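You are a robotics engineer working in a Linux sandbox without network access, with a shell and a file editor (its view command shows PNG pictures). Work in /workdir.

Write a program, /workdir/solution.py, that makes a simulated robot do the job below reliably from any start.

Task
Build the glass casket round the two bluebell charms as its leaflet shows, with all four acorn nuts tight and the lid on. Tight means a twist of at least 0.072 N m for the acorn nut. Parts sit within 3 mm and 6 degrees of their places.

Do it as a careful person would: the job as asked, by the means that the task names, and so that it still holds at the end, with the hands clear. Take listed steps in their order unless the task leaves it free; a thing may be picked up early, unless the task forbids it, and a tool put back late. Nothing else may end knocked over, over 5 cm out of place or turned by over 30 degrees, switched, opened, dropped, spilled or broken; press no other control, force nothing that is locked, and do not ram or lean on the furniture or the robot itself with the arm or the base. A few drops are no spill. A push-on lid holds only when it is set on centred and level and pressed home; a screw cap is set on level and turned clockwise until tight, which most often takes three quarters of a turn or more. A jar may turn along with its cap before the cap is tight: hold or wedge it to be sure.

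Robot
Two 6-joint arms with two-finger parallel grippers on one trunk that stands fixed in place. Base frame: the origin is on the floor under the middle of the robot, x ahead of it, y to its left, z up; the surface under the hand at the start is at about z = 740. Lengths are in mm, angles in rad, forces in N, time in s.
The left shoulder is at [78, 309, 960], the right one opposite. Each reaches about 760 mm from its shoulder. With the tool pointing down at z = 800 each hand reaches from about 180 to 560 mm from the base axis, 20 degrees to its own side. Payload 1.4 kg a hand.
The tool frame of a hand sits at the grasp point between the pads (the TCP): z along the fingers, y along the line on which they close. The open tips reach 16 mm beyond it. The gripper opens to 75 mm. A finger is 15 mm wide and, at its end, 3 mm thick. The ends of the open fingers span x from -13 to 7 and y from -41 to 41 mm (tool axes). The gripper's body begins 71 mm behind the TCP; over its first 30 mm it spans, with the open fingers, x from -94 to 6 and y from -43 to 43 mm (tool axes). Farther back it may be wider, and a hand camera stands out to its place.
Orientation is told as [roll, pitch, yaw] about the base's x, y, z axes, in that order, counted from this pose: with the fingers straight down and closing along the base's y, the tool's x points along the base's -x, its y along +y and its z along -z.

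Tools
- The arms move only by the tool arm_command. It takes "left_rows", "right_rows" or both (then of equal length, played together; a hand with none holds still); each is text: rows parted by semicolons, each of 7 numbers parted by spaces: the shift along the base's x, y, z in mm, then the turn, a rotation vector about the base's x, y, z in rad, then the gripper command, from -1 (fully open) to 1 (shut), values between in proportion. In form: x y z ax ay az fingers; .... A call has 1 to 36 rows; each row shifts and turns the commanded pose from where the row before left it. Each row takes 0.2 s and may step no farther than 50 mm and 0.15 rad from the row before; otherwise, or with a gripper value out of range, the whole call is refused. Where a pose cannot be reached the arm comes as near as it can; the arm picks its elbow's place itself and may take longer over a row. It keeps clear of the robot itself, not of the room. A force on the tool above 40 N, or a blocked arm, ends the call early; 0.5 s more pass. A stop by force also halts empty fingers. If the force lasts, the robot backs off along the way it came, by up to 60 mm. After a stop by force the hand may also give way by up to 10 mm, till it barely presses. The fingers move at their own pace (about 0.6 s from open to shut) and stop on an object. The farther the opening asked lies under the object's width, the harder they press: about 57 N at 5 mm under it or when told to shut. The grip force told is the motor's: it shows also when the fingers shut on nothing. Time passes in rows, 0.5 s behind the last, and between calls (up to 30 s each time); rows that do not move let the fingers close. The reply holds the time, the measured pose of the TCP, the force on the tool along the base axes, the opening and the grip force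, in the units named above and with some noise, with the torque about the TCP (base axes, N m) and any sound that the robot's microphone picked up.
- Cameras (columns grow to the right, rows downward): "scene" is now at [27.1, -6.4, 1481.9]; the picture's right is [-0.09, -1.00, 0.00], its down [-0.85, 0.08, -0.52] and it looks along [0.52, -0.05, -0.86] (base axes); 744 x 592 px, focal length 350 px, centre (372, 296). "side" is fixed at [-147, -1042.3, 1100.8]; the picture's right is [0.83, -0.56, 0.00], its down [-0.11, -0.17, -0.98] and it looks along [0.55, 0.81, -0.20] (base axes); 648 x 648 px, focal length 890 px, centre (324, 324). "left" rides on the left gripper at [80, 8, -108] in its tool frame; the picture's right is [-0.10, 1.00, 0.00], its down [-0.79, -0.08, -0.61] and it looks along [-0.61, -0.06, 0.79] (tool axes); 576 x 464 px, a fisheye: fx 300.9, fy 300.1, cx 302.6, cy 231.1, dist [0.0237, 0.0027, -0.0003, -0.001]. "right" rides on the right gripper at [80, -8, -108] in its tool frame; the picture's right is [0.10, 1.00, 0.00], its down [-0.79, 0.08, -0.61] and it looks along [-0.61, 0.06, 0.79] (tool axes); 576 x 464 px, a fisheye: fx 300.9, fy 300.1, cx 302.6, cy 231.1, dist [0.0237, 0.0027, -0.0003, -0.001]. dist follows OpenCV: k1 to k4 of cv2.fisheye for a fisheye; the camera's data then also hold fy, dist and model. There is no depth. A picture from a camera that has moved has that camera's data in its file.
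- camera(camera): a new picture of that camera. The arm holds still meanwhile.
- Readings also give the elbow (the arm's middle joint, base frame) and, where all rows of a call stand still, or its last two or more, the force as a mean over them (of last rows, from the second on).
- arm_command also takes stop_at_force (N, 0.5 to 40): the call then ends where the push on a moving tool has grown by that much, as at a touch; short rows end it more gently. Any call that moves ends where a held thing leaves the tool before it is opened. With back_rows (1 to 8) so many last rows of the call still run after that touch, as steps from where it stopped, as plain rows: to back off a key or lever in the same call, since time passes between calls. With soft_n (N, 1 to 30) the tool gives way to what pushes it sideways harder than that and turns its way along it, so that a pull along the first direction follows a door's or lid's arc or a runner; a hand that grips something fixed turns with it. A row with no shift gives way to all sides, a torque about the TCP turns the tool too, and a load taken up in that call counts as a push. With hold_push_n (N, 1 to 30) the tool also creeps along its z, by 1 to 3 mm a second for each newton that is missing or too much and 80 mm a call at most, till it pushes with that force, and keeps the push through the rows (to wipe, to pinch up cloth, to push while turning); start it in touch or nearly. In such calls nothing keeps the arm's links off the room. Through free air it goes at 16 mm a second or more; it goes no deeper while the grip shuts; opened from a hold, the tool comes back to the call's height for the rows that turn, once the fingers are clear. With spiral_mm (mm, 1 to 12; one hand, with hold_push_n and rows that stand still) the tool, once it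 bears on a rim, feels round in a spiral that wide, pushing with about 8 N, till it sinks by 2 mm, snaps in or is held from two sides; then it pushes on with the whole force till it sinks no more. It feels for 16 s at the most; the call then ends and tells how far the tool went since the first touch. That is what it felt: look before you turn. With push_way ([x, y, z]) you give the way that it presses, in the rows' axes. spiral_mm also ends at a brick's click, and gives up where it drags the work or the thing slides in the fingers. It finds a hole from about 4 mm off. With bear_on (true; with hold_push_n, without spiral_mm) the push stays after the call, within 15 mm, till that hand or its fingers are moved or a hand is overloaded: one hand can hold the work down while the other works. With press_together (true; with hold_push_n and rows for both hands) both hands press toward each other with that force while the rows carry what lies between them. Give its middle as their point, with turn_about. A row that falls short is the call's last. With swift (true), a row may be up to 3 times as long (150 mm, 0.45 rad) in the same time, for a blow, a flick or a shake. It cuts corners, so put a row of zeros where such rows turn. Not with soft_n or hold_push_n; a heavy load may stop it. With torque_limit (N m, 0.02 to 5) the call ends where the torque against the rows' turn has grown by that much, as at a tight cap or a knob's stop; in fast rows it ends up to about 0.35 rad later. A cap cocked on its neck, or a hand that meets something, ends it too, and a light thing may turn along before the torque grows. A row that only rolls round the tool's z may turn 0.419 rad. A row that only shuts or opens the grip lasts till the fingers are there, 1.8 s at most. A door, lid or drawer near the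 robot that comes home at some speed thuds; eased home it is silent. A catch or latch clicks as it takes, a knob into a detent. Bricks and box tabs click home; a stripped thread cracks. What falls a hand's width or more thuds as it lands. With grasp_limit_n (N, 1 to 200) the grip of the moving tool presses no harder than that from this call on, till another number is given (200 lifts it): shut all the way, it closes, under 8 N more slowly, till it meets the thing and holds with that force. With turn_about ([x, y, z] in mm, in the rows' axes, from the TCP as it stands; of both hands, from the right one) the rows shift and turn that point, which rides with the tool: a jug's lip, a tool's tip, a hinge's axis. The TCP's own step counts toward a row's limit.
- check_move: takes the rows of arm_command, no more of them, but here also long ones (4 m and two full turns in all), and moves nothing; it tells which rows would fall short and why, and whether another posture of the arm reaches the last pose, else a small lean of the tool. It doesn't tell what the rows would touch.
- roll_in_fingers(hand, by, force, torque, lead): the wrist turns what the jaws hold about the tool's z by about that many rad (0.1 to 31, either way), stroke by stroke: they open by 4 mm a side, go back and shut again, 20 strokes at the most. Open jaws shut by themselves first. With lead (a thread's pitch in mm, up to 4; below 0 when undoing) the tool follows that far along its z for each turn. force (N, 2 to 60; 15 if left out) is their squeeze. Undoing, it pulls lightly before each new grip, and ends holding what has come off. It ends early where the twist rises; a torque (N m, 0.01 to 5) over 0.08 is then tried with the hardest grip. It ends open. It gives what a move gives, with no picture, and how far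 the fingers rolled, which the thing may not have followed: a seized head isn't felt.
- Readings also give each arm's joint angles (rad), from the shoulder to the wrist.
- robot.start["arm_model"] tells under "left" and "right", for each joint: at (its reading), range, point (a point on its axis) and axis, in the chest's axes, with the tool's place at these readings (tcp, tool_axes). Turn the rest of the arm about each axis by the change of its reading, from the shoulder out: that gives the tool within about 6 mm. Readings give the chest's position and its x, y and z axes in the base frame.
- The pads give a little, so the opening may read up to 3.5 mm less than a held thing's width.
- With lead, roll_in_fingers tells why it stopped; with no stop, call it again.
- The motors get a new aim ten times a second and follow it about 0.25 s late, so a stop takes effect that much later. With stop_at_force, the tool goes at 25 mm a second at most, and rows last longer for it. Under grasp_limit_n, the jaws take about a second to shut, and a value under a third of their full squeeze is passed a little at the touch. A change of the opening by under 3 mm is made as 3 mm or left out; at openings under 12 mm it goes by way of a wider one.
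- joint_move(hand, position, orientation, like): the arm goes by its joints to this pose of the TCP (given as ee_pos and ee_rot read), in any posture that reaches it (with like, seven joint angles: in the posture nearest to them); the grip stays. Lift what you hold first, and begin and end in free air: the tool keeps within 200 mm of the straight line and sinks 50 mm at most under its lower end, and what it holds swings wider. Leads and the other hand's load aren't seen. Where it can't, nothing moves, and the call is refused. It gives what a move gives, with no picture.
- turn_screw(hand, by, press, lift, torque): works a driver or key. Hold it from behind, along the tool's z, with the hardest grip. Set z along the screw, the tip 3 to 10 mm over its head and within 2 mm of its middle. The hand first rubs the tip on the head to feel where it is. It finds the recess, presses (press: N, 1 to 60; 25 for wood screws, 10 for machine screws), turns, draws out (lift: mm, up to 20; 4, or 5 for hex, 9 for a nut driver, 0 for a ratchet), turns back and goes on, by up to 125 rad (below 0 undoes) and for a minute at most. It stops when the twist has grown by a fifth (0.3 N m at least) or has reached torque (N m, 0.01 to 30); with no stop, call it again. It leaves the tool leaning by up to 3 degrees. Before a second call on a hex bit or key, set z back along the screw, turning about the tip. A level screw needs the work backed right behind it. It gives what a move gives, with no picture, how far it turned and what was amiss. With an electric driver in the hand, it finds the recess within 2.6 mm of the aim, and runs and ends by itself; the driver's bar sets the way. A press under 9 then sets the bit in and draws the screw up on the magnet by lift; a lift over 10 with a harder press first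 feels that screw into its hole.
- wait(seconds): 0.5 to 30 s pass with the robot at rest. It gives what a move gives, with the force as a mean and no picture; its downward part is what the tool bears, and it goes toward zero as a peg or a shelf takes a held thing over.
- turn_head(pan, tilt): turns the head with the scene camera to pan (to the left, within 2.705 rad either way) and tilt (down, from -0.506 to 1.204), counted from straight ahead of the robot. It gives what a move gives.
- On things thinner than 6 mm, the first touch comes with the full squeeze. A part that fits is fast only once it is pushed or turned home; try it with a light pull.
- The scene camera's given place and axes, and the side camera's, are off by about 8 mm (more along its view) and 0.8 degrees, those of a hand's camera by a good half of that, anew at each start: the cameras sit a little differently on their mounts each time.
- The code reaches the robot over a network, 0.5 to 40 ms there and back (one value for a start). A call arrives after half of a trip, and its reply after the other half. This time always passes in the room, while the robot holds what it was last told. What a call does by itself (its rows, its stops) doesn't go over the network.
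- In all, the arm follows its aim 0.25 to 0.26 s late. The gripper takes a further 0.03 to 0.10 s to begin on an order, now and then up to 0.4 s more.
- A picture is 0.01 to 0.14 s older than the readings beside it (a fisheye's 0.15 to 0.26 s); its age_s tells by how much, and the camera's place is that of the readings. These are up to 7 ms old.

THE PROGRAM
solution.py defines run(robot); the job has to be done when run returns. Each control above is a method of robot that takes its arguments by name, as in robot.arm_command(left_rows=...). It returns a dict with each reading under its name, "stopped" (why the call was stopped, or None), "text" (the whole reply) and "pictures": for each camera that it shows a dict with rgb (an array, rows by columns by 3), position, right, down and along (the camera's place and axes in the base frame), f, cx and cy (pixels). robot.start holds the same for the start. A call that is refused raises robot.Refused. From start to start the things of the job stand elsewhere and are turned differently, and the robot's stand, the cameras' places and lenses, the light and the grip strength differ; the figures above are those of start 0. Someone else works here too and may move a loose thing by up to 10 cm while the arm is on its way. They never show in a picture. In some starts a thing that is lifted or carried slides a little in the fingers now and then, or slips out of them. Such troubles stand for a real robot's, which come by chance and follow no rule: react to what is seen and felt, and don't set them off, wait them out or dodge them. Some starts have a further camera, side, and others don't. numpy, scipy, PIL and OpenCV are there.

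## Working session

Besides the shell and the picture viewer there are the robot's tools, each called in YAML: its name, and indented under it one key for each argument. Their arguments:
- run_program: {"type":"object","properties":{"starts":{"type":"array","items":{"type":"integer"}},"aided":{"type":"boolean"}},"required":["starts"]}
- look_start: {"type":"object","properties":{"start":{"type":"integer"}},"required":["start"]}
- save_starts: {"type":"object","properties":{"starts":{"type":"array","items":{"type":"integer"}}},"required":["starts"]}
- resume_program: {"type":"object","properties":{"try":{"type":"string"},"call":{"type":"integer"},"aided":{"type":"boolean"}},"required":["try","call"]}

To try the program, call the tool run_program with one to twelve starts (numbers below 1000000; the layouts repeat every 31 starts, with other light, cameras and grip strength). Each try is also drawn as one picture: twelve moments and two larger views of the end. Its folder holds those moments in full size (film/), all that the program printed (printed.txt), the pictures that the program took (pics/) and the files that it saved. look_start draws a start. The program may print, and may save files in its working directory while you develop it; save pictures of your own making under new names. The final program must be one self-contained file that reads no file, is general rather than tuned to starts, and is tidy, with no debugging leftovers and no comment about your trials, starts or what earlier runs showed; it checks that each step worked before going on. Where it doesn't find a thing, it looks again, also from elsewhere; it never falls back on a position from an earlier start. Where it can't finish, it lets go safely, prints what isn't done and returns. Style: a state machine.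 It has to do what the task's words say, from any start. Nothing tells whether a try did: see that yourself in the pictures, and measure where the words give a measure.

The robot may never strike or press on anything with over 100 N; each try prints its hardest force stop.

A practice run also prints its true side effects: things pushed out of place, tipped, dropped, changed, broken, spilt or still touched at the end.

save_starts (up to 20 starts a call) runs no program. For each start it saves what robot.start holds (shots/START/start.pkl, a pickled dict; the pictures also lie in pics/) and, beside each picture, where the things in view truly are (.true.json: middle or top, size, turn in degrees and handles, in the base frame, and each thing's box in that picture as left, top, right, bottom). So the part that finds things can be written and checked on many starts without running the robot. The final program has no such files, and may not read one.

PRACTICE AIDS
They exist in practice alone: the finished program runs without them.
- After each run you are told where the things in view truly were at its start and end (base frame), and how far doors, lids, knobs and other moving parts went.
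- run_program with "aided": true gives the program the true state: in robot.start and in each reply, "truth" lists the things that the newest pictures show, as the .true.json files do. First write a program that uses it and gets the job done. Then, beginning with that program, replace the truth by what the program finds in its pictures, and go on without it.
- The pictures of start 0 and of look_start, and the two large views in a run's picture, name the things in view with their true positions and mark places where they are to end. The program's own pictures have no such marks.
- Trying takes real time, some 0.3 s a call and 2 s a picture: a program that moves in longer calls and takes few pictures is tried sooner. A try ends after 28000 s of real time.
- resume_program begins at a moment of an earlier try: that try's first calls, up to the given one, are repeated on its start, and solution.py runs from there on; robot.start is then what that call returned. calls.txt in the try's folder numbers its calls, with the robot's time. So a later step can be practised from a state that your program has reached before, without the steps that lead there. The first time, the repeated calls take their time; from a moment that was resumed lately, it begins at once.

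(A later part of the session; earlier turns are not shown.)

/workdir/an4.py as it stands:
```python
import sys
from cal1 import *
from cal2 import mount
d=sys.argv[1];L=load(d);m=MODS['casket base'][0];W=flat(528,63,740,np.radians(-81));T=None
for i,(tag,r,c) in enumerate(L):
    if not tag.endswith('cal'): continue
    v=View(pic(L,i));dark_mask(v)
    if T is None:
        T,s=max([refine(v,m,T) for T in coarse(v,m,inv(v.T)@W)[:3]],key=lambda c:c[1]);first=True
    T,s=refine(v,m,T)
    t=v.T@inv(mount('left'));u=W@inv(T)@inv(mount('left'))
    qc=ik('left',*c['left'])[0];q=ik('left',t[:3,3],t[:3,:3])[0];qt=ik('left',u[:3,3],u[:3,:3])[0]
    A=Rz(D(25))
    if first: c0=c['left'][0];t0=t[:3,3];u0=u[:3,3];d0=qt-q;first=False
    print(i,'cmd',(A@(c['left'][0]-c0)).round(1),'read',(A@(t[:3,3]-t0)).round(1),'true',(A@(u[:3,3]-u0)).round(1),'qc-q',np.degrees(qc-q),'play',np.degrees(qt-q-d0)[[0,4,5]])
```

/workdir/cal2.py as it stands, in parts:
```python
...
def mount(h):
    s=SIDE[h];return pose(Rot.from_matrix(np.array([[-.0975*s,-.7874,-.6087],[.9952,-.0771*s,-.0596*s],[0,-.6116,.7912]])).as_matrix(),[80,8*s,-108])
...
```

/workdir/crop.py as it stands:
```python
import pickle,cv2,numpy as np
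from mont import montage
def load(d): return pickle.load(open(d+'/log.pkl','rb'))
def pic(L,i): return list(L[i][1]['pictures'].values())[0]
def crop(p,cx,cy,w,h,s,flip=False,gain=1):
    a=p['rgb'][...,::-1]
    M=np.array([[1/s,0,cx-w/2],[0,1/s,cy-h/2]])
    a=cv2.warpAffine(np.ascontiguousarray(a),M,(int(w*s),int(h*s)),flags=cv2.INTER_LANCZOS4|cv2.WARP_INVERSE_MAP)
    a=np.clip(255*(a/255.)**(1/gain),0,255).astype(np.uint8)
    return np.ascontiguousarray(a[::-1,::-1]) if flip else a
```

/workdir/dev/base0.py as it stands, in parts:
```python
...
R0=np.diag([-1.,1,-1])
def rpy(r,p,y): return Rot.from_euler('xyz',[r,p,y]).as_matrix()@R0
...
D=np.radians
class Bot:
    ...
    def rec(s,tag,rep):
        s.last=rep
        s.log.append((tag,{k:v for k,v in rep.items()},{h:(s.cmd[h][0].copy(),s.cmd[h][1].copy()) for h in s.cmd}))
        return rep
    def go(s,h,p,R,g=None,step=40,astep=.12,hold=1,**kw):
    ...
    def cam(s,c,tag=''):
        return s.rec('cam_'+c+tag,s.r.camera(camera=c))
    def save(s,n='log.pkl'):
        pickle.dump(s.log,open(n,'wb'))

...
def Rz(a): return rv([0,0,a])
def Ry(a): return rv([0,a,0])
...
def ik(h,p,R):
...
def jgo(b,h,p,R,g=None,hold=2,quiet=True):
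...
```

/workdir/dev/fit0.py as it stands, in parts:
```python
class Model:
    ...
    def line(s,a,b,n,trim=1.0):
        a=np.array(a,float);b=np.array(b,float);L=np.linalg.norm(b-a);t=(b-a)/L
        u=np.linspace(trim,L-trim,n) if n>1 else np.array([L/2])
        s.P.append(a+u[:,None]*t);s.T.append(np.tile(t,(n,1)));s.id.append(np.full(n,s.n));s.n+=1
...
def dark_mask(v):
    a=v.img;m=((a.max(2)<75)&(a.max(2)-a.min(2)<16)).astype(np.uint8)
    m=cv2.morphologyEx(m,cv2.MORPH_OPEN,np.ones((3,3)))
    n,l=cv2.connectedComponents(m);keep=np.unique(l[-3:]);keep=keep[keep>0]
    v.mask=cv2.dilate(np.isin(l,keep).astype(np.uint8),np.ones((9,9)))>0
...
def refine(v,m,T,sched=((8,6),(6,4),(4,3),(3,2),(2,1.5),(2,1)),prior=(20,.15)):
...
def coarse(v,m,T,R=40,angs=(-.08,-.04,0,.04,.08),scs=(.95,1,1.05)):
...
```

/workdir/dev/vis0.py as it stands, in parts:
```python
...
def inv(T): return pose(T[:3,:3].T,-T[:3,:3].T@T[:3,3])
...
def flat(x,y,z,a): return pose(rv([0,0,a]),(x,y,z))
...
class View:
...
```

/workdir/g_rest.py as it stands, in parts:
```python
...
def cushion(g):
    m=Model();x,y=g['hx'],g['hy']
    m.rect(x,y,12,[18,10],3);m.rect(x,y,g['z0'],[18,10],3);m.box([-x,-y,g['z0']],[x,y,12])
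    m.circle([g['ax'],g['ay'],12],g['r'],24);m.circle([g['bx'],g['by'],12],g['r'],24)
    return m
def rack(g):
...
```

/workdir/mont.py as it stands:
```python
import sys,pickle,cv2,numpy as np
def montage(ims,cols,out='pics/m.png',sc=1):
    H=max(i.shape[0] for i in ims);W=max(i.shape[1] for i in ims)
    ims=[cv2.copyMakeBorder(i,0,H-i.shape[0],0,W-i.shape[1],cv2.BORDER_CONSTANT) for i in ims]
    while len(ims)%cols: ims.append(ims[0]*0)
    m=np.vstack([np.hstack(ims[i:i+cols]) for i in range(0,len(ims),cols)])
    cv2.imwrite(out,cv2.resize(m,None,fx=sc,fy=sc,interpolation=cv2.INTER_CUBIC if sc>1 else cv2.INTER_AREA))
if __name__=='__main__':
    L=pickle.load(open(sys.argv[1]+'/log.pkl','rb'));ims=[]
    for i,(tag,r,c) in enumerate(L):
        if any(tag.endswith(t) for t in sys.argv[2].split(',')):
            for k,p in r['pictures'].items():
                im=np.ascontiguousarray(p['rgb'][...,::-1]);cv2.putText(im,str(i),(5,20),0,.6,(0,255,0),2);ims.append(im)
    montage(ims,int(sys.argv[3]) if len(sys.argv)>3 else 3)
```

run_program:
  starts: [8]

```text
start 8: the program ran to its end; ended at 59 s after 119 calls; force stops 0; side effects: none; picture: runs/007_start8/film.png
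truly, at the start (base frame, mm): casket base middle [528.0, 63.0, 773.0], turned -81.0 degrees; velvet cushion middle [405.0, 63.0, 746.0], turned 11.0 degrees; bluebell charm middle [640.0, -301.0, 754.0], turned -139.0 degrees; bluebell charm middle [350.0, -378.0, 746.0], turned -158.0 degrees; long pane middle [524.0, 243.0, 771.0], turned -86.0 degrees; short pane middle [476.0, 239.0, 771.0], turned -86.0 degrees; long pane middle [429.0, 236.0, 771.0], turned -86.0 degrees; short pane middle [381.0, 232.0, 771.0], turned -86.0 degrees; casket rim middle [585.0, -155.0, 759.0], turned -90.0 degrees; casket lid middle [459.0, -144.0, 753.0], turned 77.0 degrees; acorn nut middle [617.0, -33.0, 747.0], turned -16.0 degrees; acorn nut middle [344.0, -255.0, 747.0], turned 51.0 degrees; acorn nut middle [345.0, -317.0, 747.0], turned -167.0 degrees; acorn nut middle [707.0, -235.0, 747.0], turned 177.0 degrees; acorn board middle [510.0, -295.0, 744.0], turned -90.0 degrees; fluted bead middle [460.0, -395.0, 752.0], turned 0.0 degrees
truly, at the end (base frame, mm): casket base middle [528.0, 63.0, 773.0], turned -81.0 degrees; velvet cushion middle [405.0, 63.0, 746.0], turned 11.0 degrees; bluebell charm middle [640.0, -301.0, 754.0], turned -139.0 degrees; bluebell charm middle [350.0, -378.0, 746.0], turned -158.0 degrees; long pane middle [524.0, 243.0, 771.0], turned -86.0 degrees; short pane middle [476.0, 239.0, 771.0], turned -86.0 degrees; long pane middle [429.0, 236.0, 771.0], turned -86.0 degrees; short pane middle [381.0, 232.0, 771.0], turned -86.0 degrees; casket rim middle [585.0, -155.0, 759.0], turned -90.0 degrees; casket lid middle [459.0, -144.0, 753.0], turned 77.0 degrees; acorn nut middle [617.0, -33.0, 747.0], turned -16.0 degrees; acorn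 nut middle [344.0, -255.0, 747.0], turned 51.0 degrees; acorn nut middle [345.0, -317.0, 747.0], turned -167.0 degrees; acorn nut middle [707.0, -235.0, 747.0], turned 177.0 degrees; pane board middle [453.0, 238.0, 750.0], turned -86.0 degrees; casket leaflet middle [757.0, 32.0, 873.0], turned -90.0 degrees
] gap 75.0 None []
left t 43.0 cmd [526.65  63.62 844.59] err [ 0.35 -1.42  2.51] [-0.18 -0.39  0.02] F [-7.8, 4.2, 0.1] gap 75.0 None []
left t 43.8 cmd [527.38  63.29 844.59] err [ 0.72 -0.39  2.81] [-0.21 -0.44  0.13] F [-2.5, 0.6, -0.4] gap 75.0 None []
left t 44.6 cmd [528.11  62.95 844.59] err [ 0.89 -0.25  0.81] [-0.16 -0.34  0.13] F [4.8, -2.9, -0.3] gap 75.0 None []
left t 45.4 cmd [528.11  62.95 845.39] err [ 0.89 -0.35  2.51] [-0.16 -0.34  0.13] F [-2.2, -0.2, -0.9] gap 75.0 None []
left t 46.4 cmd [528.11  62.95 846.19] err [ 0.49 -1.75  1.71] [-0.13 -0.29  0.02] F [-7.0, 3.0, 0.3] gap 75.0 None []
left t 47.2 cmd [528.11  62.95 846.99] err [-1.61  0.65 -2.89] [0.25 0.54 0.08] F [-2.7, 1.3, -1.4] gap 75.0 None []
left t 48.0 cmd [528.11  62.95 847.79] err [-1.71  0.75 -3.99] [0.3  0.65 0.08] F [-2.7, 1.6, -0.5] gap 75.0 None []
left t 48.8 cmd [528.11  62.95 848.59] err [-7.41  3.25 -9.99] [1.11 2.1  0.04] F [-9.0, 4.3, -1.9] gap 75.0 None []
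left t 49.6 cmd [528.11  62.95 847.79] err [-1.31  0.45 -3.89] [0.25 0.54 0.02] F [3.8, -2.1, 0.6] gap 75.0 None []
left t 50.4 cmd [528.11  62.95 846.99] err [-2.11  1.05 -2.99] [0.35 0.75 0.08] F [4.9, -2.8, -1.2] gap 75.0 None []
left t 51.2 cmd [528.11  62.95 846.19] err [-0.01  0.25  0.91] [-0.01 -0.03  0.13] F [-3.8, 2.1, -0.2] gap 75.0 None []
left t 52.0 cmd [528.11  62.95 845.39] err [-2.21  0.85 -4.19] [0.33 0.7  0.02] F [4.2, -1.8, 0.5] gap 75.0 None []
left t 52.8 cmd [528.11  62.95 844.59] err [-3.51  0.55 -4.69] [0.47 1.01 0.02] F [-3.5, 1.5, 0.3] gap 75.0 None []
left t 53.6 cmd [528.11  62.95 843.79] err [-2.91  0.95 -3.49] [0.42 0.91 0.02] F [-1.1, -0.3, 0.7] gap 75.0 None []
left t 54.4 cmd [528.11  62.95 842.99] err [-2.51  0.25 -4.09] [ 0.35  0.75 -0.04] F [-0.9, 0.5, -1.0] gap 75.0 None []
left t 55.1 cmd [528.11  62.95 842.19] err [-2.31  0.85 -3.49] [0.32 0.7  0.08] F [3.5, -2.5, -0.5] gap 75.0 None []
left t 55.9 cmd [528.11  62.95 841.39] err [-2.61  1.25 -4.19] [0.37 0.8  0.08] F [2.2, -0.9, 1.0] gap 75.0 None []
left t 56.7 cmd [528.11  62.95 842.19] err [-0.71  0.35 -1.29] [0.08 0.18 0.13] F [-1.3, 0.5, 0.6] gap 75.0 None []
left t 57.5 cmd [528.11  62.95 842.99] err [ 1.29 -0.55  1.51] [-0.16 -0.34  0.13] F [-5.1, 3.1, -0.8] gap 75.0 None []
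left t 58.4 cmd [528.11  62.95 843.79] err [ 1.99 -2.45  4.91] [-0.35 -0.76  0.02] F [-6.1, 3.8, -0.4] gap 75.0 None []
left t 59.2 cmd [528.11  62.95 844.59] err [ 1.49 -1.15  2.21] [-0.21 -0.44  0.08] F [-2.0, 0.1, -0.2] gap 75.0 None []
```

```bash
cd /workdir; python3 an4.py runs/007_start8 | sed 's/  */ /g'
```

```text
4 cmd [0. 0. 0.] read [0. 0. 0.] true [0. 0. 0.] qc-q [-0.11 0.58 -0.98 0.61 -0.05 -0.1 ] play [0. 0. 0.]
6 cmd [0. 0. 0.] read [-0.1 0.1 -0.2] true [-0.1 0. -0.2] qc-q [-0.1 0.53 -0.93 0.56 -0.04 -0.09] play [ 0. -0.02 0.01]
8 cmd [0. 0. 0.] read [-0.3 0. -0.3] true [-0.2 -0. -0.4] qc-q [-0.11 0.54 -0.99 0.57 -0.04 -0.09] play [ 0.01 -0.01 0.01]
10 cmd [0. 0. 0.] read [-0.4 0. -0.5] true [-0.4 -0.1 -0.6] qc-q [-0.11 0.56 -1.07 0.59 -0.04 -0.1 ] play [ 0.01 0.01 -0.02]
12 cmd [-0. 0.8 0. ] read [-0.7 1.6 -1.6] true [-0.3 -0.1 -0.5] qc-q [-0.02 0.46 -1.11 0.61 -0.03 -0.13] play [0.19 0.04 0.05]
14 cmd [-0. 1.6 0. ] read [-0.5 2. -1.8] true [-0.2 -0.1 -0.4] qc-q [-0.06 0.36 -0.95 0.56 -0.05 -0.2 ] play [0.23 0.01 0.07]
16 cmd [-0. 2.4 0. ] read [0.1 1.5 0.1] true [-1. -0.1 -0.9] qc-q [-0.21 0.51 -0.81 0.52 -0.08 -0.29] play [0.17 0.02 0.06]
18 cmd [-0. 3.2 0. ] read [-0.2 2.2 -1.2] true [-1.3 0.1 -1.6] qc-q [-0.23 -0.38 0.67 -0.37 -0.09 -0.3 ] play [0.23 0.02 0.1 ]
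20 cmd [-0. 4. 0.] read [-0.9 3. -1.8] true [-1.9 0.6 -2.4] qc-q [-0.23 -0.36 0.48 -0.38 -0.1 -0.29] play [0.26 0.05 0.1 ]
22 cmd [-0. 3.2 0. ] read [-0.9 2.5 -2. ] true [-1.9 0.7 -2.4] qc-q [-0.2 -0.35 0.42 -0.34 -0.1 -0.24] play [0.2 0.02 0.06]
24 cmd [-0. 2.4 0. ] read [-0.4 2.1 -0.3] true [-1.4 0.7 -0.8] qc-q [-0.15 -0.1 0.3 -0.24 -0.08 -0.18] play [ 0.14 -0.02 0.01]
26 cmd [-0. 1.6 0. ] read [-0.6 1.8 -0.8] true [-1.7 0.6 -1.3] qc-q [-0.1 -0.17 0.34 -0.29 -0.07 -0.1 ] play [0.12 0.02 0.05]
28 cmd [-0. 0.8 0. ] read [-0.7 1.8 -0.8] true [-1.7 0.7 -1.4] qc-q [-0.02 -0.16 0.31 -0.29 -0.05 -0.01] play [0.12 0.01 0.04]
30 cmd [0. 0. 0.] read [0.4 1.1 1.2] true [-1. 0.6 0.9] qc-q [ 0. -0.16 0.75 -0.41 -0.03 0.08] play [0.05 0.01 0.05]
32 cmd [ 0. -0.8 0. ] read [1.2 0.3 2.8] true [-0.5 0.6 2.1] qc-q [ 0.01 -0.06 0.91 -0.39 -0.02 0.07] play [-0.03 -0. -0.01]
34 cmd [ 0. -1.6 0. ] read [-1.1 0.3 -2. ] true [-1.4 0.6 -1.2] qc-q [ 0.08 -0.25 0.22 -0.29 0.01 0.18] play [-0.03 0.01 0.03]
36 cmd [ 0. -2.4 0. ] read [-1.2 -0.2 -2. ] true [-2.2 0.2 -2.4] qc-q [ 0.12 -0.08 -0.11 -0.12 0.02 0.19] play [-0.04 0.02 0.03]
38 cmd [ 0. -3.2 0. ] read [-0.9 -0.5 -1.9] true [-2.1 -0. -2.2] qc-q [ 0.17 -0.1 -0.06 -0.09 0.02 0.23] play [-0.06 -0.01 0.01]
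40 cmd [ 0. -2.4 0. ] read [-0.9 -0.5 -1.9] true [-2.1 -0.1 -2.2] qc-q [ 0.09 -0.12 -0.02 -0.11 0.01 0.15] play [-0.05 -0.01 0.01]
42 cmd [ 0. -1.6 0. ] read [-2.3 -0.3 -4. ] true [-2.7 -0. -3.9] qc-q [ 0.02 -0.47 0.22 -0.44 -0. 0.06] play [-0.04 -0.01 0.01]
44 cmd [ 0. -0.8 0. ] read [-2. 0.1 -3.6] true [-2.7 -0.1 -3.8] qc-q [-0.02 -0.23 -0.16 -0.17 -0.02 -0.01] play [0.02 0.02 0.05]
46 cmd [0. 0. 0.] read [-1.9 0.9 -3.5] true [-2.8 -0. -3.8] qc-q [-0.01 -0.33 0.03 -0.26 -0.03 -0.08] play [0.1 0. 0.03]
48 cmd [0.8 0. 0. ] read [0.9 0.9 1.1] true [-1. -0.1 0.2] qc-q [-0.01 0.95 -1.49 0.85 -0.03 -0.07] play [0.11 0.02 0.08]
50 cmd [1.6 0. 0. ] read [ -6.6 0.7 -11.1] true [-2.1 -0. -1.5] qc-q [-0.06 0.52 -3.41 0.63 -0.03 -0.11] play [ 0.05 -0.02 0. ]
52 cmd [2.4 0. 0. ] read [ -6.9 0.9 -11.7] true [-1. -1.2 1.6] qc-q [-0.05 2.9 -8.41 3.14 -0.03 -0.1 ] play [0.96 2.33 0.11]
54 cmd [3.2 0. 0. ] read [ -6.9 0.9 -11.7] true [-1.7 -3.7 7.7] qc-q [-0.05 2.92 -8.39 3.11 -0.03 -0.1 ] play [2.04 5.18 1.79]
56 cmd [4. 0. 0.] read [ -6.9 0.9 -11.8] true [-0.2 -3.8 10.4] qc-q [-0.05 2.92 -8.36 3.06 -0.04 -0.1 ] play [2.06 5.25 1.81]
58 cmd [3.2 0. 0. ] read [ -6.9 0.9 -11.8] true [ 0.1 -6.5 15.8] qc-q [-0.05 2.9 -8.35 3.08 -0.03 -0.1 ] play [2.91 7.2 2.82]
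60 cmd [2.4 0. 0. ] read [ -6.9 0.9 -11.8] true [ 0.7 -6.6 16.9] qc-q [-0.05 2.85 -8.31 3.08 -0.03 -0.1 ] play [2.99 7.36 2.64]
62 cmd [1.6 0. 0. ] read [ -6.9 0.9 -11.8] true [ 0.9 -6.5 16.6] qc-q [-0.04 0.33 -3.19 0.48 -0.02 -0.1 ] play [2.96 7.29 2.49]
64 cmd [0.8 0. 0. ] read [ -6.9 0.4 -11.6] true [ 1.4 -6.1 17. ] qc-q [-0.09 -1.09 -0.3 -0.97 -0.02 -0.12] play [2.78 6.98 2.27]
66 cmd [0. 0. 0.] read [-2.2 -0.2 -4.9] true [ 4.4 -12.6 14.6] qc-q [-0.14 -1.72 2.53 -1.72 -0.05 -0.11] play [ 4.78 11.52 3.56]
68 cmd [-0.8 -0. 0. ] read [-2. 0.5 -3.4] true [ 7.8 -6.5 16.1] qc-q [-0.07 -1.76 2.92 -1.83 -0.04 -0.08] play [2.77 6.38 0.37]
70 cmd [-1.6 -0. 0. ] read [-3.8 0.4 -4.3] true [ 2.2 -0.3 5.2] qc-q [-0.08 -1.62 2.42 -1.76 -0.04 -0.09] play [ 0.58 1.45 -0.71]
72 cmd [-2.4 -0. 0. ] read [-4. -0.2 -3.8] true [-2.5 -0.2 -4. ] qc-q [-0.14 -1.21 1.71 -1.23 -0.04 -0.11] play [-0.01 0. 0.04]
74 cmd [-3.2 -0. 0. ] read [-5.8 0.1 -4.1] true [-3. -0.1 -3.6] qc-q [-0.11 -1.09 1.4 -1.27 -0.03 -0.09] play [-0.01 -0.04 0.01]
76 cmd [-2.4 -0. 0. ] read [-5.4 1.6 -4. ] true [-3.1 -0.2 -3.6] qc-q [ 0.06 -0.33 -0.08 -0.44 -0.02 -0.09] play [0.18 0.01 0.05]
78 cmd [-1.6 -0. 0. ] read [-0.6 -0.3 2. ] true [-0.1 -0.1 0.6] qc-q [-0.14 0.38 -0.13 0.24 -0.05 -0.1 ] play [-0.06 -0.11 0.05]
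80 cmd [-0.8 -0. 0. ] read [-0.3 0.4 2.3] true [ 1.6 -0.2 2.6] qc-q [-0.06 1.1 -1.5 0.93 -0.03 -0.1 ] play [0.06 0. 0.05]
82 cmd [0. 0. 0.] read [0.7 0.5 0.2] true [ 0.9 -0.2 -0.1] qc-q [-0.05 0.57 -0.92 0.73 -0.06 -0.1 ] play [ 0.08 -0.01 0.03]
84 cmd [0. 0. 0.8] read [0.7 0.5 2.9] true [ 0.3 -0.1 2.6] qc-q [-0.05 0.78 -0.93 0.61 -0.04 -0.1 ] play [ 0.05 -0.07 0.01]
86 cmd [0. 0. 1.6] read [-0.3 -0.8 1.2] true [-3.2 -0.1 0.7] qc-q [-0.2 -0.49 1.08 -0.66 -0.08 -0.14] play [-0.08 -0.04 -0.01]
88 cmd [0. 0. 2.4] read [-2. 0.6 -1.4] true [-5.6 -0.1 -2.3] qc-q [-0.05 -0.66 0.64 -0.62 -0.03 -0.1 ] play [ 0.08 -0. 0.05]
90 cmd [0. 0. 3.2] read [-2. 0.7 -1.5] true [-5.7 -0.1 -2.3] qc-q [-0.04 -0.43 -0.03 -0.2 -0.02 -0.09] play [ 0.08 -0.01 0.03]
92 cmd [0. 0. 4.] read [-8.3 0.5 -6.7] true [-10.9 0.6 -0.4] qc-q [-0.09 -0.37 -1.52 -0.48 -0.05 -0.09] play [-0.13 -0.07 0.93]
94 cmd [0. 0. 3.2] read [-1.6 0.2 -1.8] true [-6.3 -0.1 -4.7] qc-q [-0.09 -0.51 0.07 -0.14 -0.05 -0.1 ] play [ 0.02 -0.06 0.03]
96 cmd [0. 0. 2.4] read [-2.6 0.7 -1.4] true [-5.4 -0.2 -2.9] qc-q [-0.05 -0.36 0.04 -0.43 -0.03 -0.07] play [0.09 0.03 0.08]
98 cmd [0. 0. 1.6] read [-0.2 0.8 2.3] true [-3.7 -0.2 0.4] qc-q [-0.02 -0.35 1.03 -0.67 -0.03 -0.08] play [ 0.11 -0. 0.05]
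100 cmd [0. 0. 0.8] read [-2.6 0.4 -4. ] true [-3.4 -0.2 -3.5] qc-q [-0.08 -0.28 -0.35 -0.14 -0.05 -0.11] play [ 0.05 -0.01 0.02]
102 cmd [0. 0. 0.] read [-3.6 -0.6 -5.6] true [-4.3 -0.2 -5.5] qc-q [-0.19 -0.52 -0.05 -0.49 -0.05 -0.12] play [-0.04 0.01 0.01]
104 cmd [ 0. 0. -0.8] read [-3.2 0.1 -5.2] true [-4. -0.2 -5. ] qc-q [-0.11 -0.51 0.2 -0.62 -0.05 -0.13] play [0.04 0.02 0.02]
106 cmd [ 0. 0. -1.6] read [-2.7 -0.6 -6.5] true [-2.7 -0.2 -5.8] qc-q [-0.2 -0.62 0.3 -0.52 -0.06 -0.12] play [-0.07 -0.04 0.01]
108 cmd [ 0. 0. -2.4] read [-2.8 0.6 -6.4] true [-2.4 -0.2 -6.3] qc-q [-0.06 -0.47 0.22 -0.55 -0.05 -0.09] play [ 0.07 -0.02 0.03]
110 cmd [ 0. 0. -3.2] read [-3.1 0.4 -8.1] true [-2.3 -0.2 -8. ] qc-q [-0.08 -0.52 0.11 -0.51 -0.06 -0.11] play [ 0.05 -0.02 0.02]
112 cmd [ 0. 0. -2.4] read [-0.7 0.6 -4.3] true [-0.3 -0.2 -4.2] qc-q [-0.05 -0.2 0.14 -0.14 -0.04 -0.09] play [0.09 0.01 0.04]
114 cmd [ 0. 0. -1.6] read [1.4 0.9 0.1] true [ 0.6 -0.2 -0.9] qc-q [-0.01 -0.14 0.83 -0.26 -0.05 -0.11] play [ 0.11 -0.04 0. ]
116 cmd [ 0. 0. -0.8] read [ 2. -0.5 2. ] true [ 1. -0.2 4.6] qc-q [-0.17 -0.15 1.08 -0.31 -0.08 -0.11] play [-0.04 -0.05 0.01]
118 cmd [0. 0. 0.] read [1.8 0.1 1.8] true [-0.4 -0.2 1. ] qc-q [-0.1 -0.31 1.19 -0.36 -0.04 -0.11] play [ 0.03 -0.02 -0. ]
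```

```bash
cd /workdir; cat > dev/e4.py <<'E'
def run(robot):
    b=Bot(robot)
    jgo(b,'right',np.array([250,-450,980.]),rpy(0,0,D(-30)))
    r=b.cam('scene')
    R=Rz(D(-35))@Ry(D(-0))@R0; p=np.array([405,63,746.])-R@[10,0,60]
    jgo(b,'left',p+[0,0,60],R);jgo(b,'left',p,R);b.cam('left','cal')
    for k in range(3):
        b.rec('wait',robot.wait(seconds=1));b.cam('left','cal')
    for ax in (Rz(D(-35))[:,1],Rz(D(-35))[:,0],[0,0,1]):
        for s in [1]*5+[-1]*8+[1]*3:
            p=p+s*np.array(ax)*1.
            b.go('left',p,R,hold=2);b.cam('left','cal')
    b.save()
E
cat dev/base0.py dev/e4.py > solution.py
cat > an4.py <<'E'
import sys
from cal1 import *
from cal2 import mount
d=sys.argv[1];L=load(d);m=g_rest.cushion(dict(hx=49,hy=28.9,z0=1.3,ax=26.2,ay=0,bx=-26.2,by=0,r=18.2));W=flat(405,63,740,np.radians(11));T=None
for i,(tag,r,c) in enumerate(L):
    if not tag.endswith('cal'): continue
    v=View(pic(L,i));dark_mask(v)
    if T is None:
        T,s=max([refine(v,m,T) for T in coarse(v,m,inv(v.T)@W)[:3]],key=lambda c:c[1]);first=True
    T,s=refine(v,m,T)
    t=v.T@inv(mount('left'));u=W@inv(T)@inv(mount('left'))
    qc=ik('left',*c['left'])[0];q=ik('left',t[:3,3],t[:3,:3])[0];qt=ik('left',u[:3,3],u[:3,:3])[0]
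    A=Rz(D(35))
    if first: c0=c['left'][0];t0=t[:3,3];u0=u[:3,3];d0=qt-q;first=False
    print(i,'cmd',(A@(c['left'][0]-c0)).round(1),'rd',(A@(t[:3,3]-t0)).round(1),'tr',(A@(u[:3,3]-u0)).round(1),'qc-q',np.degrees(qc-q)[:4],'F',(A@L[i-1][1]['left_force']).round(0))
E
```

```text
(no output)
```

run_program:
  starts: [8]
  aided: true

```text
start 8: the program ran to its end; ended at 70 s after 107 calls; force stops 0; side effects: none; picture: runs/008_start8/film.png
truly, at the start (base frame, mm): casket base middle [528.0, 63.0, 773.0], turned -81.0 degrees; velvet cushion middle [405.0, 63.0, 746.0], turned 11.0 degrees; bluebell charm middle [640.0, -301.0, 754.0], turned -139.0 degrees; bluebell charm middle [350.0, -378.0, 746.0], turned -158.0 degrees; long pane middle [524.0, 243.0, 771.0], turned -86.0 degrees; short pane middle [476.0, 239.0, 771.0], turned -86.0 degrees; long pane middle [429.0, 236.0, 771.0], turned -86.0 degrees; short pane middle [381.0, 232.0, 771.0], turned -86.0 degrees; casket rim middle [585.0, -155.0, 759.0], turned -90.0 degrees; casket lid middle [459.0, -144.0, 753.0], turned 77.0 degrees; acorn nut middle [617.0, -33.0, 747.0], turned -16.0 degrees; acorn nut middle [344.0, -255.0, 747.0], turned 51.0 degrees; acorn nut middle [345.0, -317.0, 747.0], turned -167.0 degrees; acorn nut middle [707.0, -235.0, 747.0], turned 177.0 degrees; acorn board middle [510.0, -295.0, 744.0], turned -90.0 degrees; fluted bead middle [460.0, -395.0, 752.0], turned 0.0 degrees
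truly, at the end (base frame, mm): casket base middle [528.0, 63.0, 773.0], turned -81.0 degrees; velvet cushion middle [405.0, 63.0, 746.0], turned 11.0 degrees; bluebell charm middle [640.0, -301.0, 754.0], turned -139.0 degrees; bluebell charm middle [350.0, -378.0, 746.0], turned -158.0 degrees; long pane middle [524.0, 243.0, 771.0], turned -86.0 degrees; short pane middle [476.0, 239.0, 771.0], turned -86.0 degrees; long pane middle [429.0, 236.0, 771.0], turned -86.0 degrees; short pane middle [381.0, 232.0, 771.0], turned -86.0 degrees; casket rim middle [585.0, -155.0, 759.0], turned -90.0 degrees; casket lid middle [459.0, -144.0, 753.0], turned 77.0 degrees; acorn nut middle [617.0, -33.0, 747.0], turned -16.0 degrees; acorn nut middle [344.0, -255.0, 747.0], turned 51.0 degrees; acorn nut middle [345.0, -317.0, 747.0], turned -167.0 degrees; acorn nut middle [707.0, -235.0, 747.0], turned 177.0 degrees; pane board middle [453.0, 238.0, 750.0], turned -86.0 degrees; rim board middle [585.0, -155.0, 748.0], turned -90.0 degrees

left t 45.8 cmd [411.55  58.41 806.  ] err [-1.15  0.29 -2.1 ] [ 0.32  0.76 -0.01] F [2.2, -1.1, -0.7] gap 75.0 None []
left t 47.0 cmd [410.73  58.98 806.  ] err [-1.63  0.52 -2.7 ] [ 0.39  0.85 -0.01] F [2.3, -1.5, -0.7] gap 75.0 None []
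left t 48.1 cmd [411.55  58.41 806.  ] err [-2.35  1.29 -2.7 ] [ 0.39  0.85 -0.01] F [-1.0, 0.2, -0.3] gap 75.0 None []
left t 49.3 cmd [412.37  57.84 806.  ] err [-3.17  1.86 -2.6 ] [ 0.39  0.85 -0.01] F [0.4, 0.1, -0.9] gap 75.0 None []
left t 50.5 cmd [413.19  57.26 806.  ] err [-0.89  0.34  0.  ] [-0.09  0.27 -0.01] F [-0.6, -0.1, 0.8] gap 75.0 None []
left t 51.7 cmd [413.19  57.26 807.  ] err [-0.89  0.24 -1.  ] [-0.09  0.27 -0.01] F [0.2, 0.3, -1.2] gap 75.0 None []
left t 52.9 cmd [413.19  57.26 808.  ] err [-0.69  0.54 -1.6 ] [-0.09  0.27  0.11] F [-0.1, 0.6, -0.5] gap 75.0 None []
left t 54.1 cmd [413.19  57.26 809.  ] err [-0.29  0.54 -1.9 ] [-0.09  0.27  0.11] F [-1.4, 1.0, -1.3] gap 75.0 None []
left t 55.3 cmd [413.19  57.26 810.  ] err [-0.39  0.34 -2.7 ] [-0.06  0.32 -0.01] F [0.1, 0.2, 0.8] gap 75.0 None []
left t 56.5 cmd [413.19  57.26 811.  ] err [-0.09  0.74 -2.2 ] [-0.09  0.27  0.11] F [0.0, -0.5, -0.2] gap 75.0 None []
left t 57.6 cmd [413.19  57.26 810.  ] err [ 0.01  0.74 -1.3 ] [-0.09  0.27  0.11] F [-0.8, 0.3, 0.9] gap 75.0 None []
left t 58.8 cmd [413.19  57.26 809.  ] err [ 0.11  0.34 -0.4 ] [-0.09  0.27  0.11] F [0.5, 0.2, 0.3] gap 75.0 None []
left t 60.0 cmd [413.19  57.26 808.  ] err [0.01 0.24 0.5 ] [-0.06  0.32 -0.01] F [-1.1, 1.3, 0.2] gap 75.0 None []
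left t 61.2 cmd [413.19  57.26 807.  ] err [ 0.01 -0.16  0.9 ] [-0.06  0.32 -0.01] F [0.6, -0.9, -0.1] gap 75.0 None []
left t 62.4 cmd [413.19  57.26 806.  ] err [-0.59 -0.06  1.2 ] [-0.06  0.32 -0.01] F [-0.4, -0.9, 1.0] gap 75.0 None []
left t 63.6 cmd [413.19  57.26 805.  ] err [-0.39  0.14  2.1 ] [-0.01  0.29  0.11] F [-0.2, 0.4, -0.1] gap 75.0 None []
left t 64.8 cmd [413.19  57.26 804.  ] err [-0.29  0.34  2.3 ] [-0.01  0.29  0.11] F [0.4, 0.5, 0.7] gap 75.0 None []
left t 66.0 cmd [413.19  57.26 803.  ] err [0.01 0.34 2.9 ] [-0.08  0.19  0.11] F [0.2, 0.5, 0.4] gap 75.0 None []
left t 67.1 cmd [413.19  57.26 804.  ] err [-0.09  0.24  2.  ] [-0.12  0.23 -0.01] F [0.0, -0.6, 0.2] gap 75.0 None []
left t 68.3 cmd [413.19  57.26 805.  ] err [-0.29  0.14  1.1 ] [-0.09  0.27 -0.01] F [1.3, -0.4, 1.9] gap 75.0 None []
left t 69.5 cmd [413.19  57.26 806.  ] err [-0.19  0.44  0.2 ] [-0.01  0.29  0.05] F [-0.9, 1.7, 0.3] gap 75.0 None []
```

```bash
cd /workdir; python3 an4.py runs/008_start8 | sed 's/  */ /g'
```

```text
4 cmd [0. 0. 0.] rd [0. 0. 0.] tr [0. 0. 0.] qc-q [-0.14 0.45 -0.35 0.28] F [0. 0. 1.]
6 cmd [0. 0. 0.] rd [-0. 0. -0.] tr [-0.5 0. -0.3] qc-q [-0.14 0.44 -0.34 0.27] F [-0. 0. -0.]
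8 cmd [0. 0. 0.] rd [-0.1 -0. -0.1] tr [-0.2 0.1 -0.2] qc-q [-0.15 0.44 -0.38 0.29] F [-1. 0. 1.]
10 cmd [0. 0. 0.] rd [-0.1 -0. -0.1] tr [-0.5 0.2 -0.3] qc-q [-0.15 0.44 -0.38 0.29] F [-1. 1. 0.]
12 cmd [-0. 1. 0.] rd [-0.2 0.7 -0.2] tr [-0.4 0.1 -0.4] qc-q [-0.18 0.39 -0.31 0.22] F [-0. -1. 1.]
14 cmd [-0. 2. 0.] rd [-0.3 1. -0.2] tr [-0.8 0.1 -0.4] qc-q [-0.25 0.41 -0.35 0.23] F [-0. -1. 1.]
16 cmd [-0. 3. 0.] rd [-0.4 2.6 -0.3] tr [-0.7 1.5 -0.3] qc-q [-0.18 0.4 -0.35 0.2 ] F [-1. 0. -0.]
18 cmd [-0. 4. 0.] rd [-0.6 4.1 -0.2] tr [-0.8 2.7 -0.3] qc-q [-0.12 0.42 -0.37 0.19] F [-1. -0. -0.]
20 cmd [-0. 5. 0.] rd [-0.6 4.7 -0.3] tr [-0.8 3.5 -0.5] qc-q [-0.17 0.42 -0.4 0.21] F [ 1. -0. -0.]
22 cmd [-0. 4. 0.] rd [-0.7 4.7 -0.3] tr [-0.9 3.4 -0.5] qc-q [-0.05 0.4 -0.37 0.18] F [ 0. -0. 0.]
24 cmd [-0. 3. 0.] rd [-0.5 4.1 -0.3] tr [-0.7 3.7 -0.5] qc-q [-0.01 0.39 -0.34 0.19] F [-1. -0. -0.]
26 cmd [-0. 2. 0.] rd [-0.6 3.3 -0.2] tr [-0.9 3.6 -0.5] qc-q [ 0.01 0.4 -0.34 0.16] F [-1. 0. 1.]
28 cmd [-0. 1. 0.] rd [-0.6 3.3 -0.3] tr [-0.7 3.6 -0.6] qc-q [ 0.14 0.39 -0.34 0.18] F [-1. -0. 0.]
30 cmd [-0. 0. 0.] rd [-0.3 2.5 -0.3] tr [-0.9 3.4 -0.6] qc-q [ 0.16 0.36 -0.28 0.18] F [ 1. -0. -0.]
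32 cmd [-0. -1. 0.] rd [-0.4 2.1 -0.3] tr [-0.8 3.2 -0.5] qc-q [ 0.23 0.38 -0.31 0.19] F [1. 1. 0.]
34 cmd [-0. -2. 0.] rd [-0.2 1.5 0.1] tr [-0.4 3. -0.5] qc-q [ 0.27 0.38 -0.22 0.1 ] F [-0. 1. 0.]
36 cmd [-0. -3. 0.] rd [-0.2 0. -0.1] tr [-0.9 1.1 -0.6] qc-q [ 0.22 0.37 -0.26 0.17] F [0. 0. 1.]
38 cmd [-0. -2. 0.] rd [-0.2 0.4 -0.2] tr [-0.7 1.2 -0.5] qc-q [ 0.15 0.35 -0.24 0.14] F [0. 0. 0.]
40 cmd [-0. -1. 0.] rd [-0.5 0.8 -0.4] tr [-1.1 1.2 -0.8] qc-q [ 0.08 0.36 -0.33 0.18] F [ 1. -1. -0.]
42 cmd [-0. 0. 0.] rd [-2.1 2.2 -1.2] tr [-1.8 1.1 -1.4] qc-q [ 0.14 0.3 -0.47 0.03] F [-6. -1. 0.]
44 cmd [1. 0. 0.] rd [ 0.3 1.3 -0.3] tr [ 0.2 1.2 -0.5] qc-q [ 0.03 0.58 -0.69 0.47] F [-2. -0. -0.]
46 cmd [2. 0. 0.] rd [ 1.2 1.5 -0.3] tr [ 0.5 1.2 -0.8] qc-q [ 0.05 0.7 -0.89 0.63] F [-2. 0. 0.]
48 cmd [3. 0. 0.] rd [ 3.5 1.9 -1. ] tr [ 3.5 1.4 -0.4] qc-q [0.09 0.08 0.07 0.08] F [-7. -0. 0.]
50 cmd [4. 0. 0.] rd [5.1 1.1 0.2] tr [ 5.2 1.4 -0.3] qc-q [-0. 0.23 0.1 0.1 ] F [-2. 0. 0.]
52 cmd [5. 0. 0.] rd [6.5 1. 0.1] tr [ 6.6 1.5 -0.6] qc-q [-0.01 0.13 0.26 0.04] F [-1. -0. 1.]
54 cmd [4. 0. 0.] rd [ 5.6 1.2 -0.6] tr [ 5.5 1.4 -1.2] qc-q [ 0.01 -0.12 0.55 -0.14] F [ 0. 0. -0.]
56 cmd [3. 0. 0.] rd [ 2.8 0.8 -2.7] tr [ 3. -2.9 -4.1] qc-q [-0.05 -0.41 0.51 -0.33] F [2. 0. 0.]
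58 cmd [2. 0. 0.] rd [-0.1 0.9 -4.1] tr [-0.1 -3.4 -6.3] qc-q [-0.03 -0.46 0.21 -0.35] F [ 2. 0. -1.]
60 cmd [1. 0. 0.] rd [-0.7 0.9 -3.7] tr [-2.1 -0.1 -5. ] qc-q [-0.03 -0.57 0.48 -0.55] F [ 2. -0. -0.]
62 cmd [-0. 0. 0.] rd [-1.9 1.1 -4.4] tr [-2.6 1.2 -4.7] qc-q [ 0.01 -0.68 0.51 -0.58] F [2. 0. 1.]
64 cmd [-1. -0. 0.] rd [-2.6 1. -3.7] tr [-2.8 1.3 -4.5] qc-q [-0.02 -0.79 0.86 -0.87] F [ 1. 1. -0.]
66 cmd [-2. -0. 0.] rd [-3.4 0.6 -3.6] tr [-3.4 1.2 -3.8] qc-q [-0.07 -0.82 0.93 -0.92] F [ 2. 0. -1.]
68 cmd [-3. -0. 0.] rd [-5.1 0.7 -4.3] tr [-5.6 1.3 -4.8] qc-q [-0.07 -0.8 0.72 -0.83] F [ 3. 0. -1.]
70 cmd [-2. -0. 0.] rd [-5.1 0.8 -4.3] tr [-5.5 1.2 -4.8] qc-q [-0.04 -0.57 0.28 -0.64] F [-1. -0. -0.]
72 cmd [-1. -0. 0.] rd [-5.1 0.8 -4.2] tr [-5.1 1.4 -4.6] qc-q [-0.04 -0.3 -0.2 -0.42] F [ 0. 0. -1.]
74 cmd [-0. 0. 0.] rd [-1. 0.9 -1.5] tr [-1. 1.3 -2. ] qc-q [-0.03 -0.07 0.15 -0.29] F [-0. -0. 1.]
76 cmd [-0. 0. 1.] rd [-1. 0.9 -1.5] tr [-1.5 1. -2. ] qc-q [-0.03 -0.15 0.06 -0.11] F [-0. 0. -1.]
78 cmd [-0. 0. 2.] rd [-0.9 1.3 -1.1] tr [-1.5 1.3 -2. ] qc-q [ 0.02 -0.2 0.03 -0.02] F [-0. 0. -0.]
80 cmd [-0. 0. 3.] rd [-0.7 1.4 -0.3] tr [-0.9 1.1 -1. ] qc-q [ 0.03 -0.24 0.04 0.04] F [-2. 0. -1.]
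82 cmd [-0. 0. 4.] rd [-0.7 1.1 -0.2] tr [-1.2 1.1 -1.2] qc-q [-0. -0.3 -0.05 0.21] F [-0. 0. 1.]
84 cmd [-0. 0. 5.] rd [-0.7 1.7 1.2] tr [-1. 1.2 0.4] qc-q [ 0.07 -0.37 0.16 -0.01] F [ 0. -0. -0.]
86 cmd [-0. 0. 4.] rd [-0.6 1.7 1. ] tr [-1.1 1.1 0.4] qc-q [ 0.08 -0.33 0.27 -0.17] F [-1. -0. 1.]
88 cmd [-0. 0. 3.] rd [-0.3 1.3 0.9] tr [-0.9 1.1 0.4] qc-q [ 0.02 -0.25 0.37 -0.28] F [0. 0. 0.]
90 cmd [-0. 0. 2.] rd [-0.3 1.3 0.7] tr [-1. 1.1 0.3] qc-q [ 0.02 -0.2 0.45 -0.43] F [-2. 0. 0.]
92 cmd [-0. 0. 1.] rd [-0.5 0.9 0.2] tr [-1.3 1.2 0.1] qc-q [-0.03 -0.13 0.43 -0.48] F [ 1. -0. -0.]
94 cmd [-0. 0. 0.] rd [-0.9 0.8 -0.5] tr [-0.9 1.1 -0.7] qc-q [-0.05 -0.03 0.3 -0.48] F [ 0. -1. 1.]
96 cmd [-0. 0. -1.] rd [-0.9 1.2 -0.6] tr [-1.2 1.1 -0.8] qc-q [-0. 0.04 0.39 -0.64] F [-0. 0. -0.]
98 cmd [-0. 0. -2.] rd [-0.8 1.1 -1.6] tr [-1.8 1.2 -1.7] qc-q [-0. 0.06 0.38 -0.61] F [0. 1. 1.]
100 cmd [-0. 0. -3.] rd [-0.5 1.2 -1.9] tr [-1.4 1.2 -1.9] qc-q [ 0.01 0.11 0.46 -0.68] F [-0. 1. 0.]
102 cmd [-0. 0. -2.] rd [-0.6 1.1 -1.8] tr [-1.3 1.2 -1.9] qc-q [-0.01 0.03 0.38 -0.53] F [ 0. -0. 0.]
104 cmd [-0. 0. -1.] rd [-0.6 0.9 -1.7] tr [-1.3 1.3 -1.8] qc-q [-0.03 -0.04 0.3 -0.4 ] F [1. 0. 2.]
106 cmd [-0. 0. 0.] rd [-0.7 1.3 -1.6] tr [-1.1 1.1 -2. ] qc-q [ 0.01 -0.1 0.2 -0.27] F [-2. 1. 0.]
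```

```bash
cd /workdir
python3 -c "
from crop import *
L=load('runs/006_start8')
G=[i for i,l in enumerate(L) if l[0].endswith('grip')]
def grid(a,cx,cy,w,h,s,st=10):
    for x in range(int(np.ceil((cx-w/2)/st))*st,int(cx+w/2),st):
        X=int((x-cx+w/2)*s); cv2.line(a,(X,0),(X,8),(0,255,0)); cv2.putText(a,str(x),(X-10,20),0,.35,(0,255,0))
    for y in range(int(np.ceil((cy-h/2)/st))*st,int(cy+h/2),st):
        Y=int((y-cy+h/2)*s); cv2.line(a,(0,Y),(8,Y),(0,255,0)); cv2.putText(a,str(y),(10,Y+4),0,.35,(0,255,0))
    return a
a=grid(crop(pic(L,G[8]),310,290,420,240,3,0,2),310,290,420,240,3,20)
p=pickle.load(open('shots/6/start.pkl','rb'))['pictures']['side']
b=crop(p,440,230,140,240,3,0,1.8)
cv2.imwrite('pics/m.png',np.hstack([a,b]))
"
```

```text
(no output)
```

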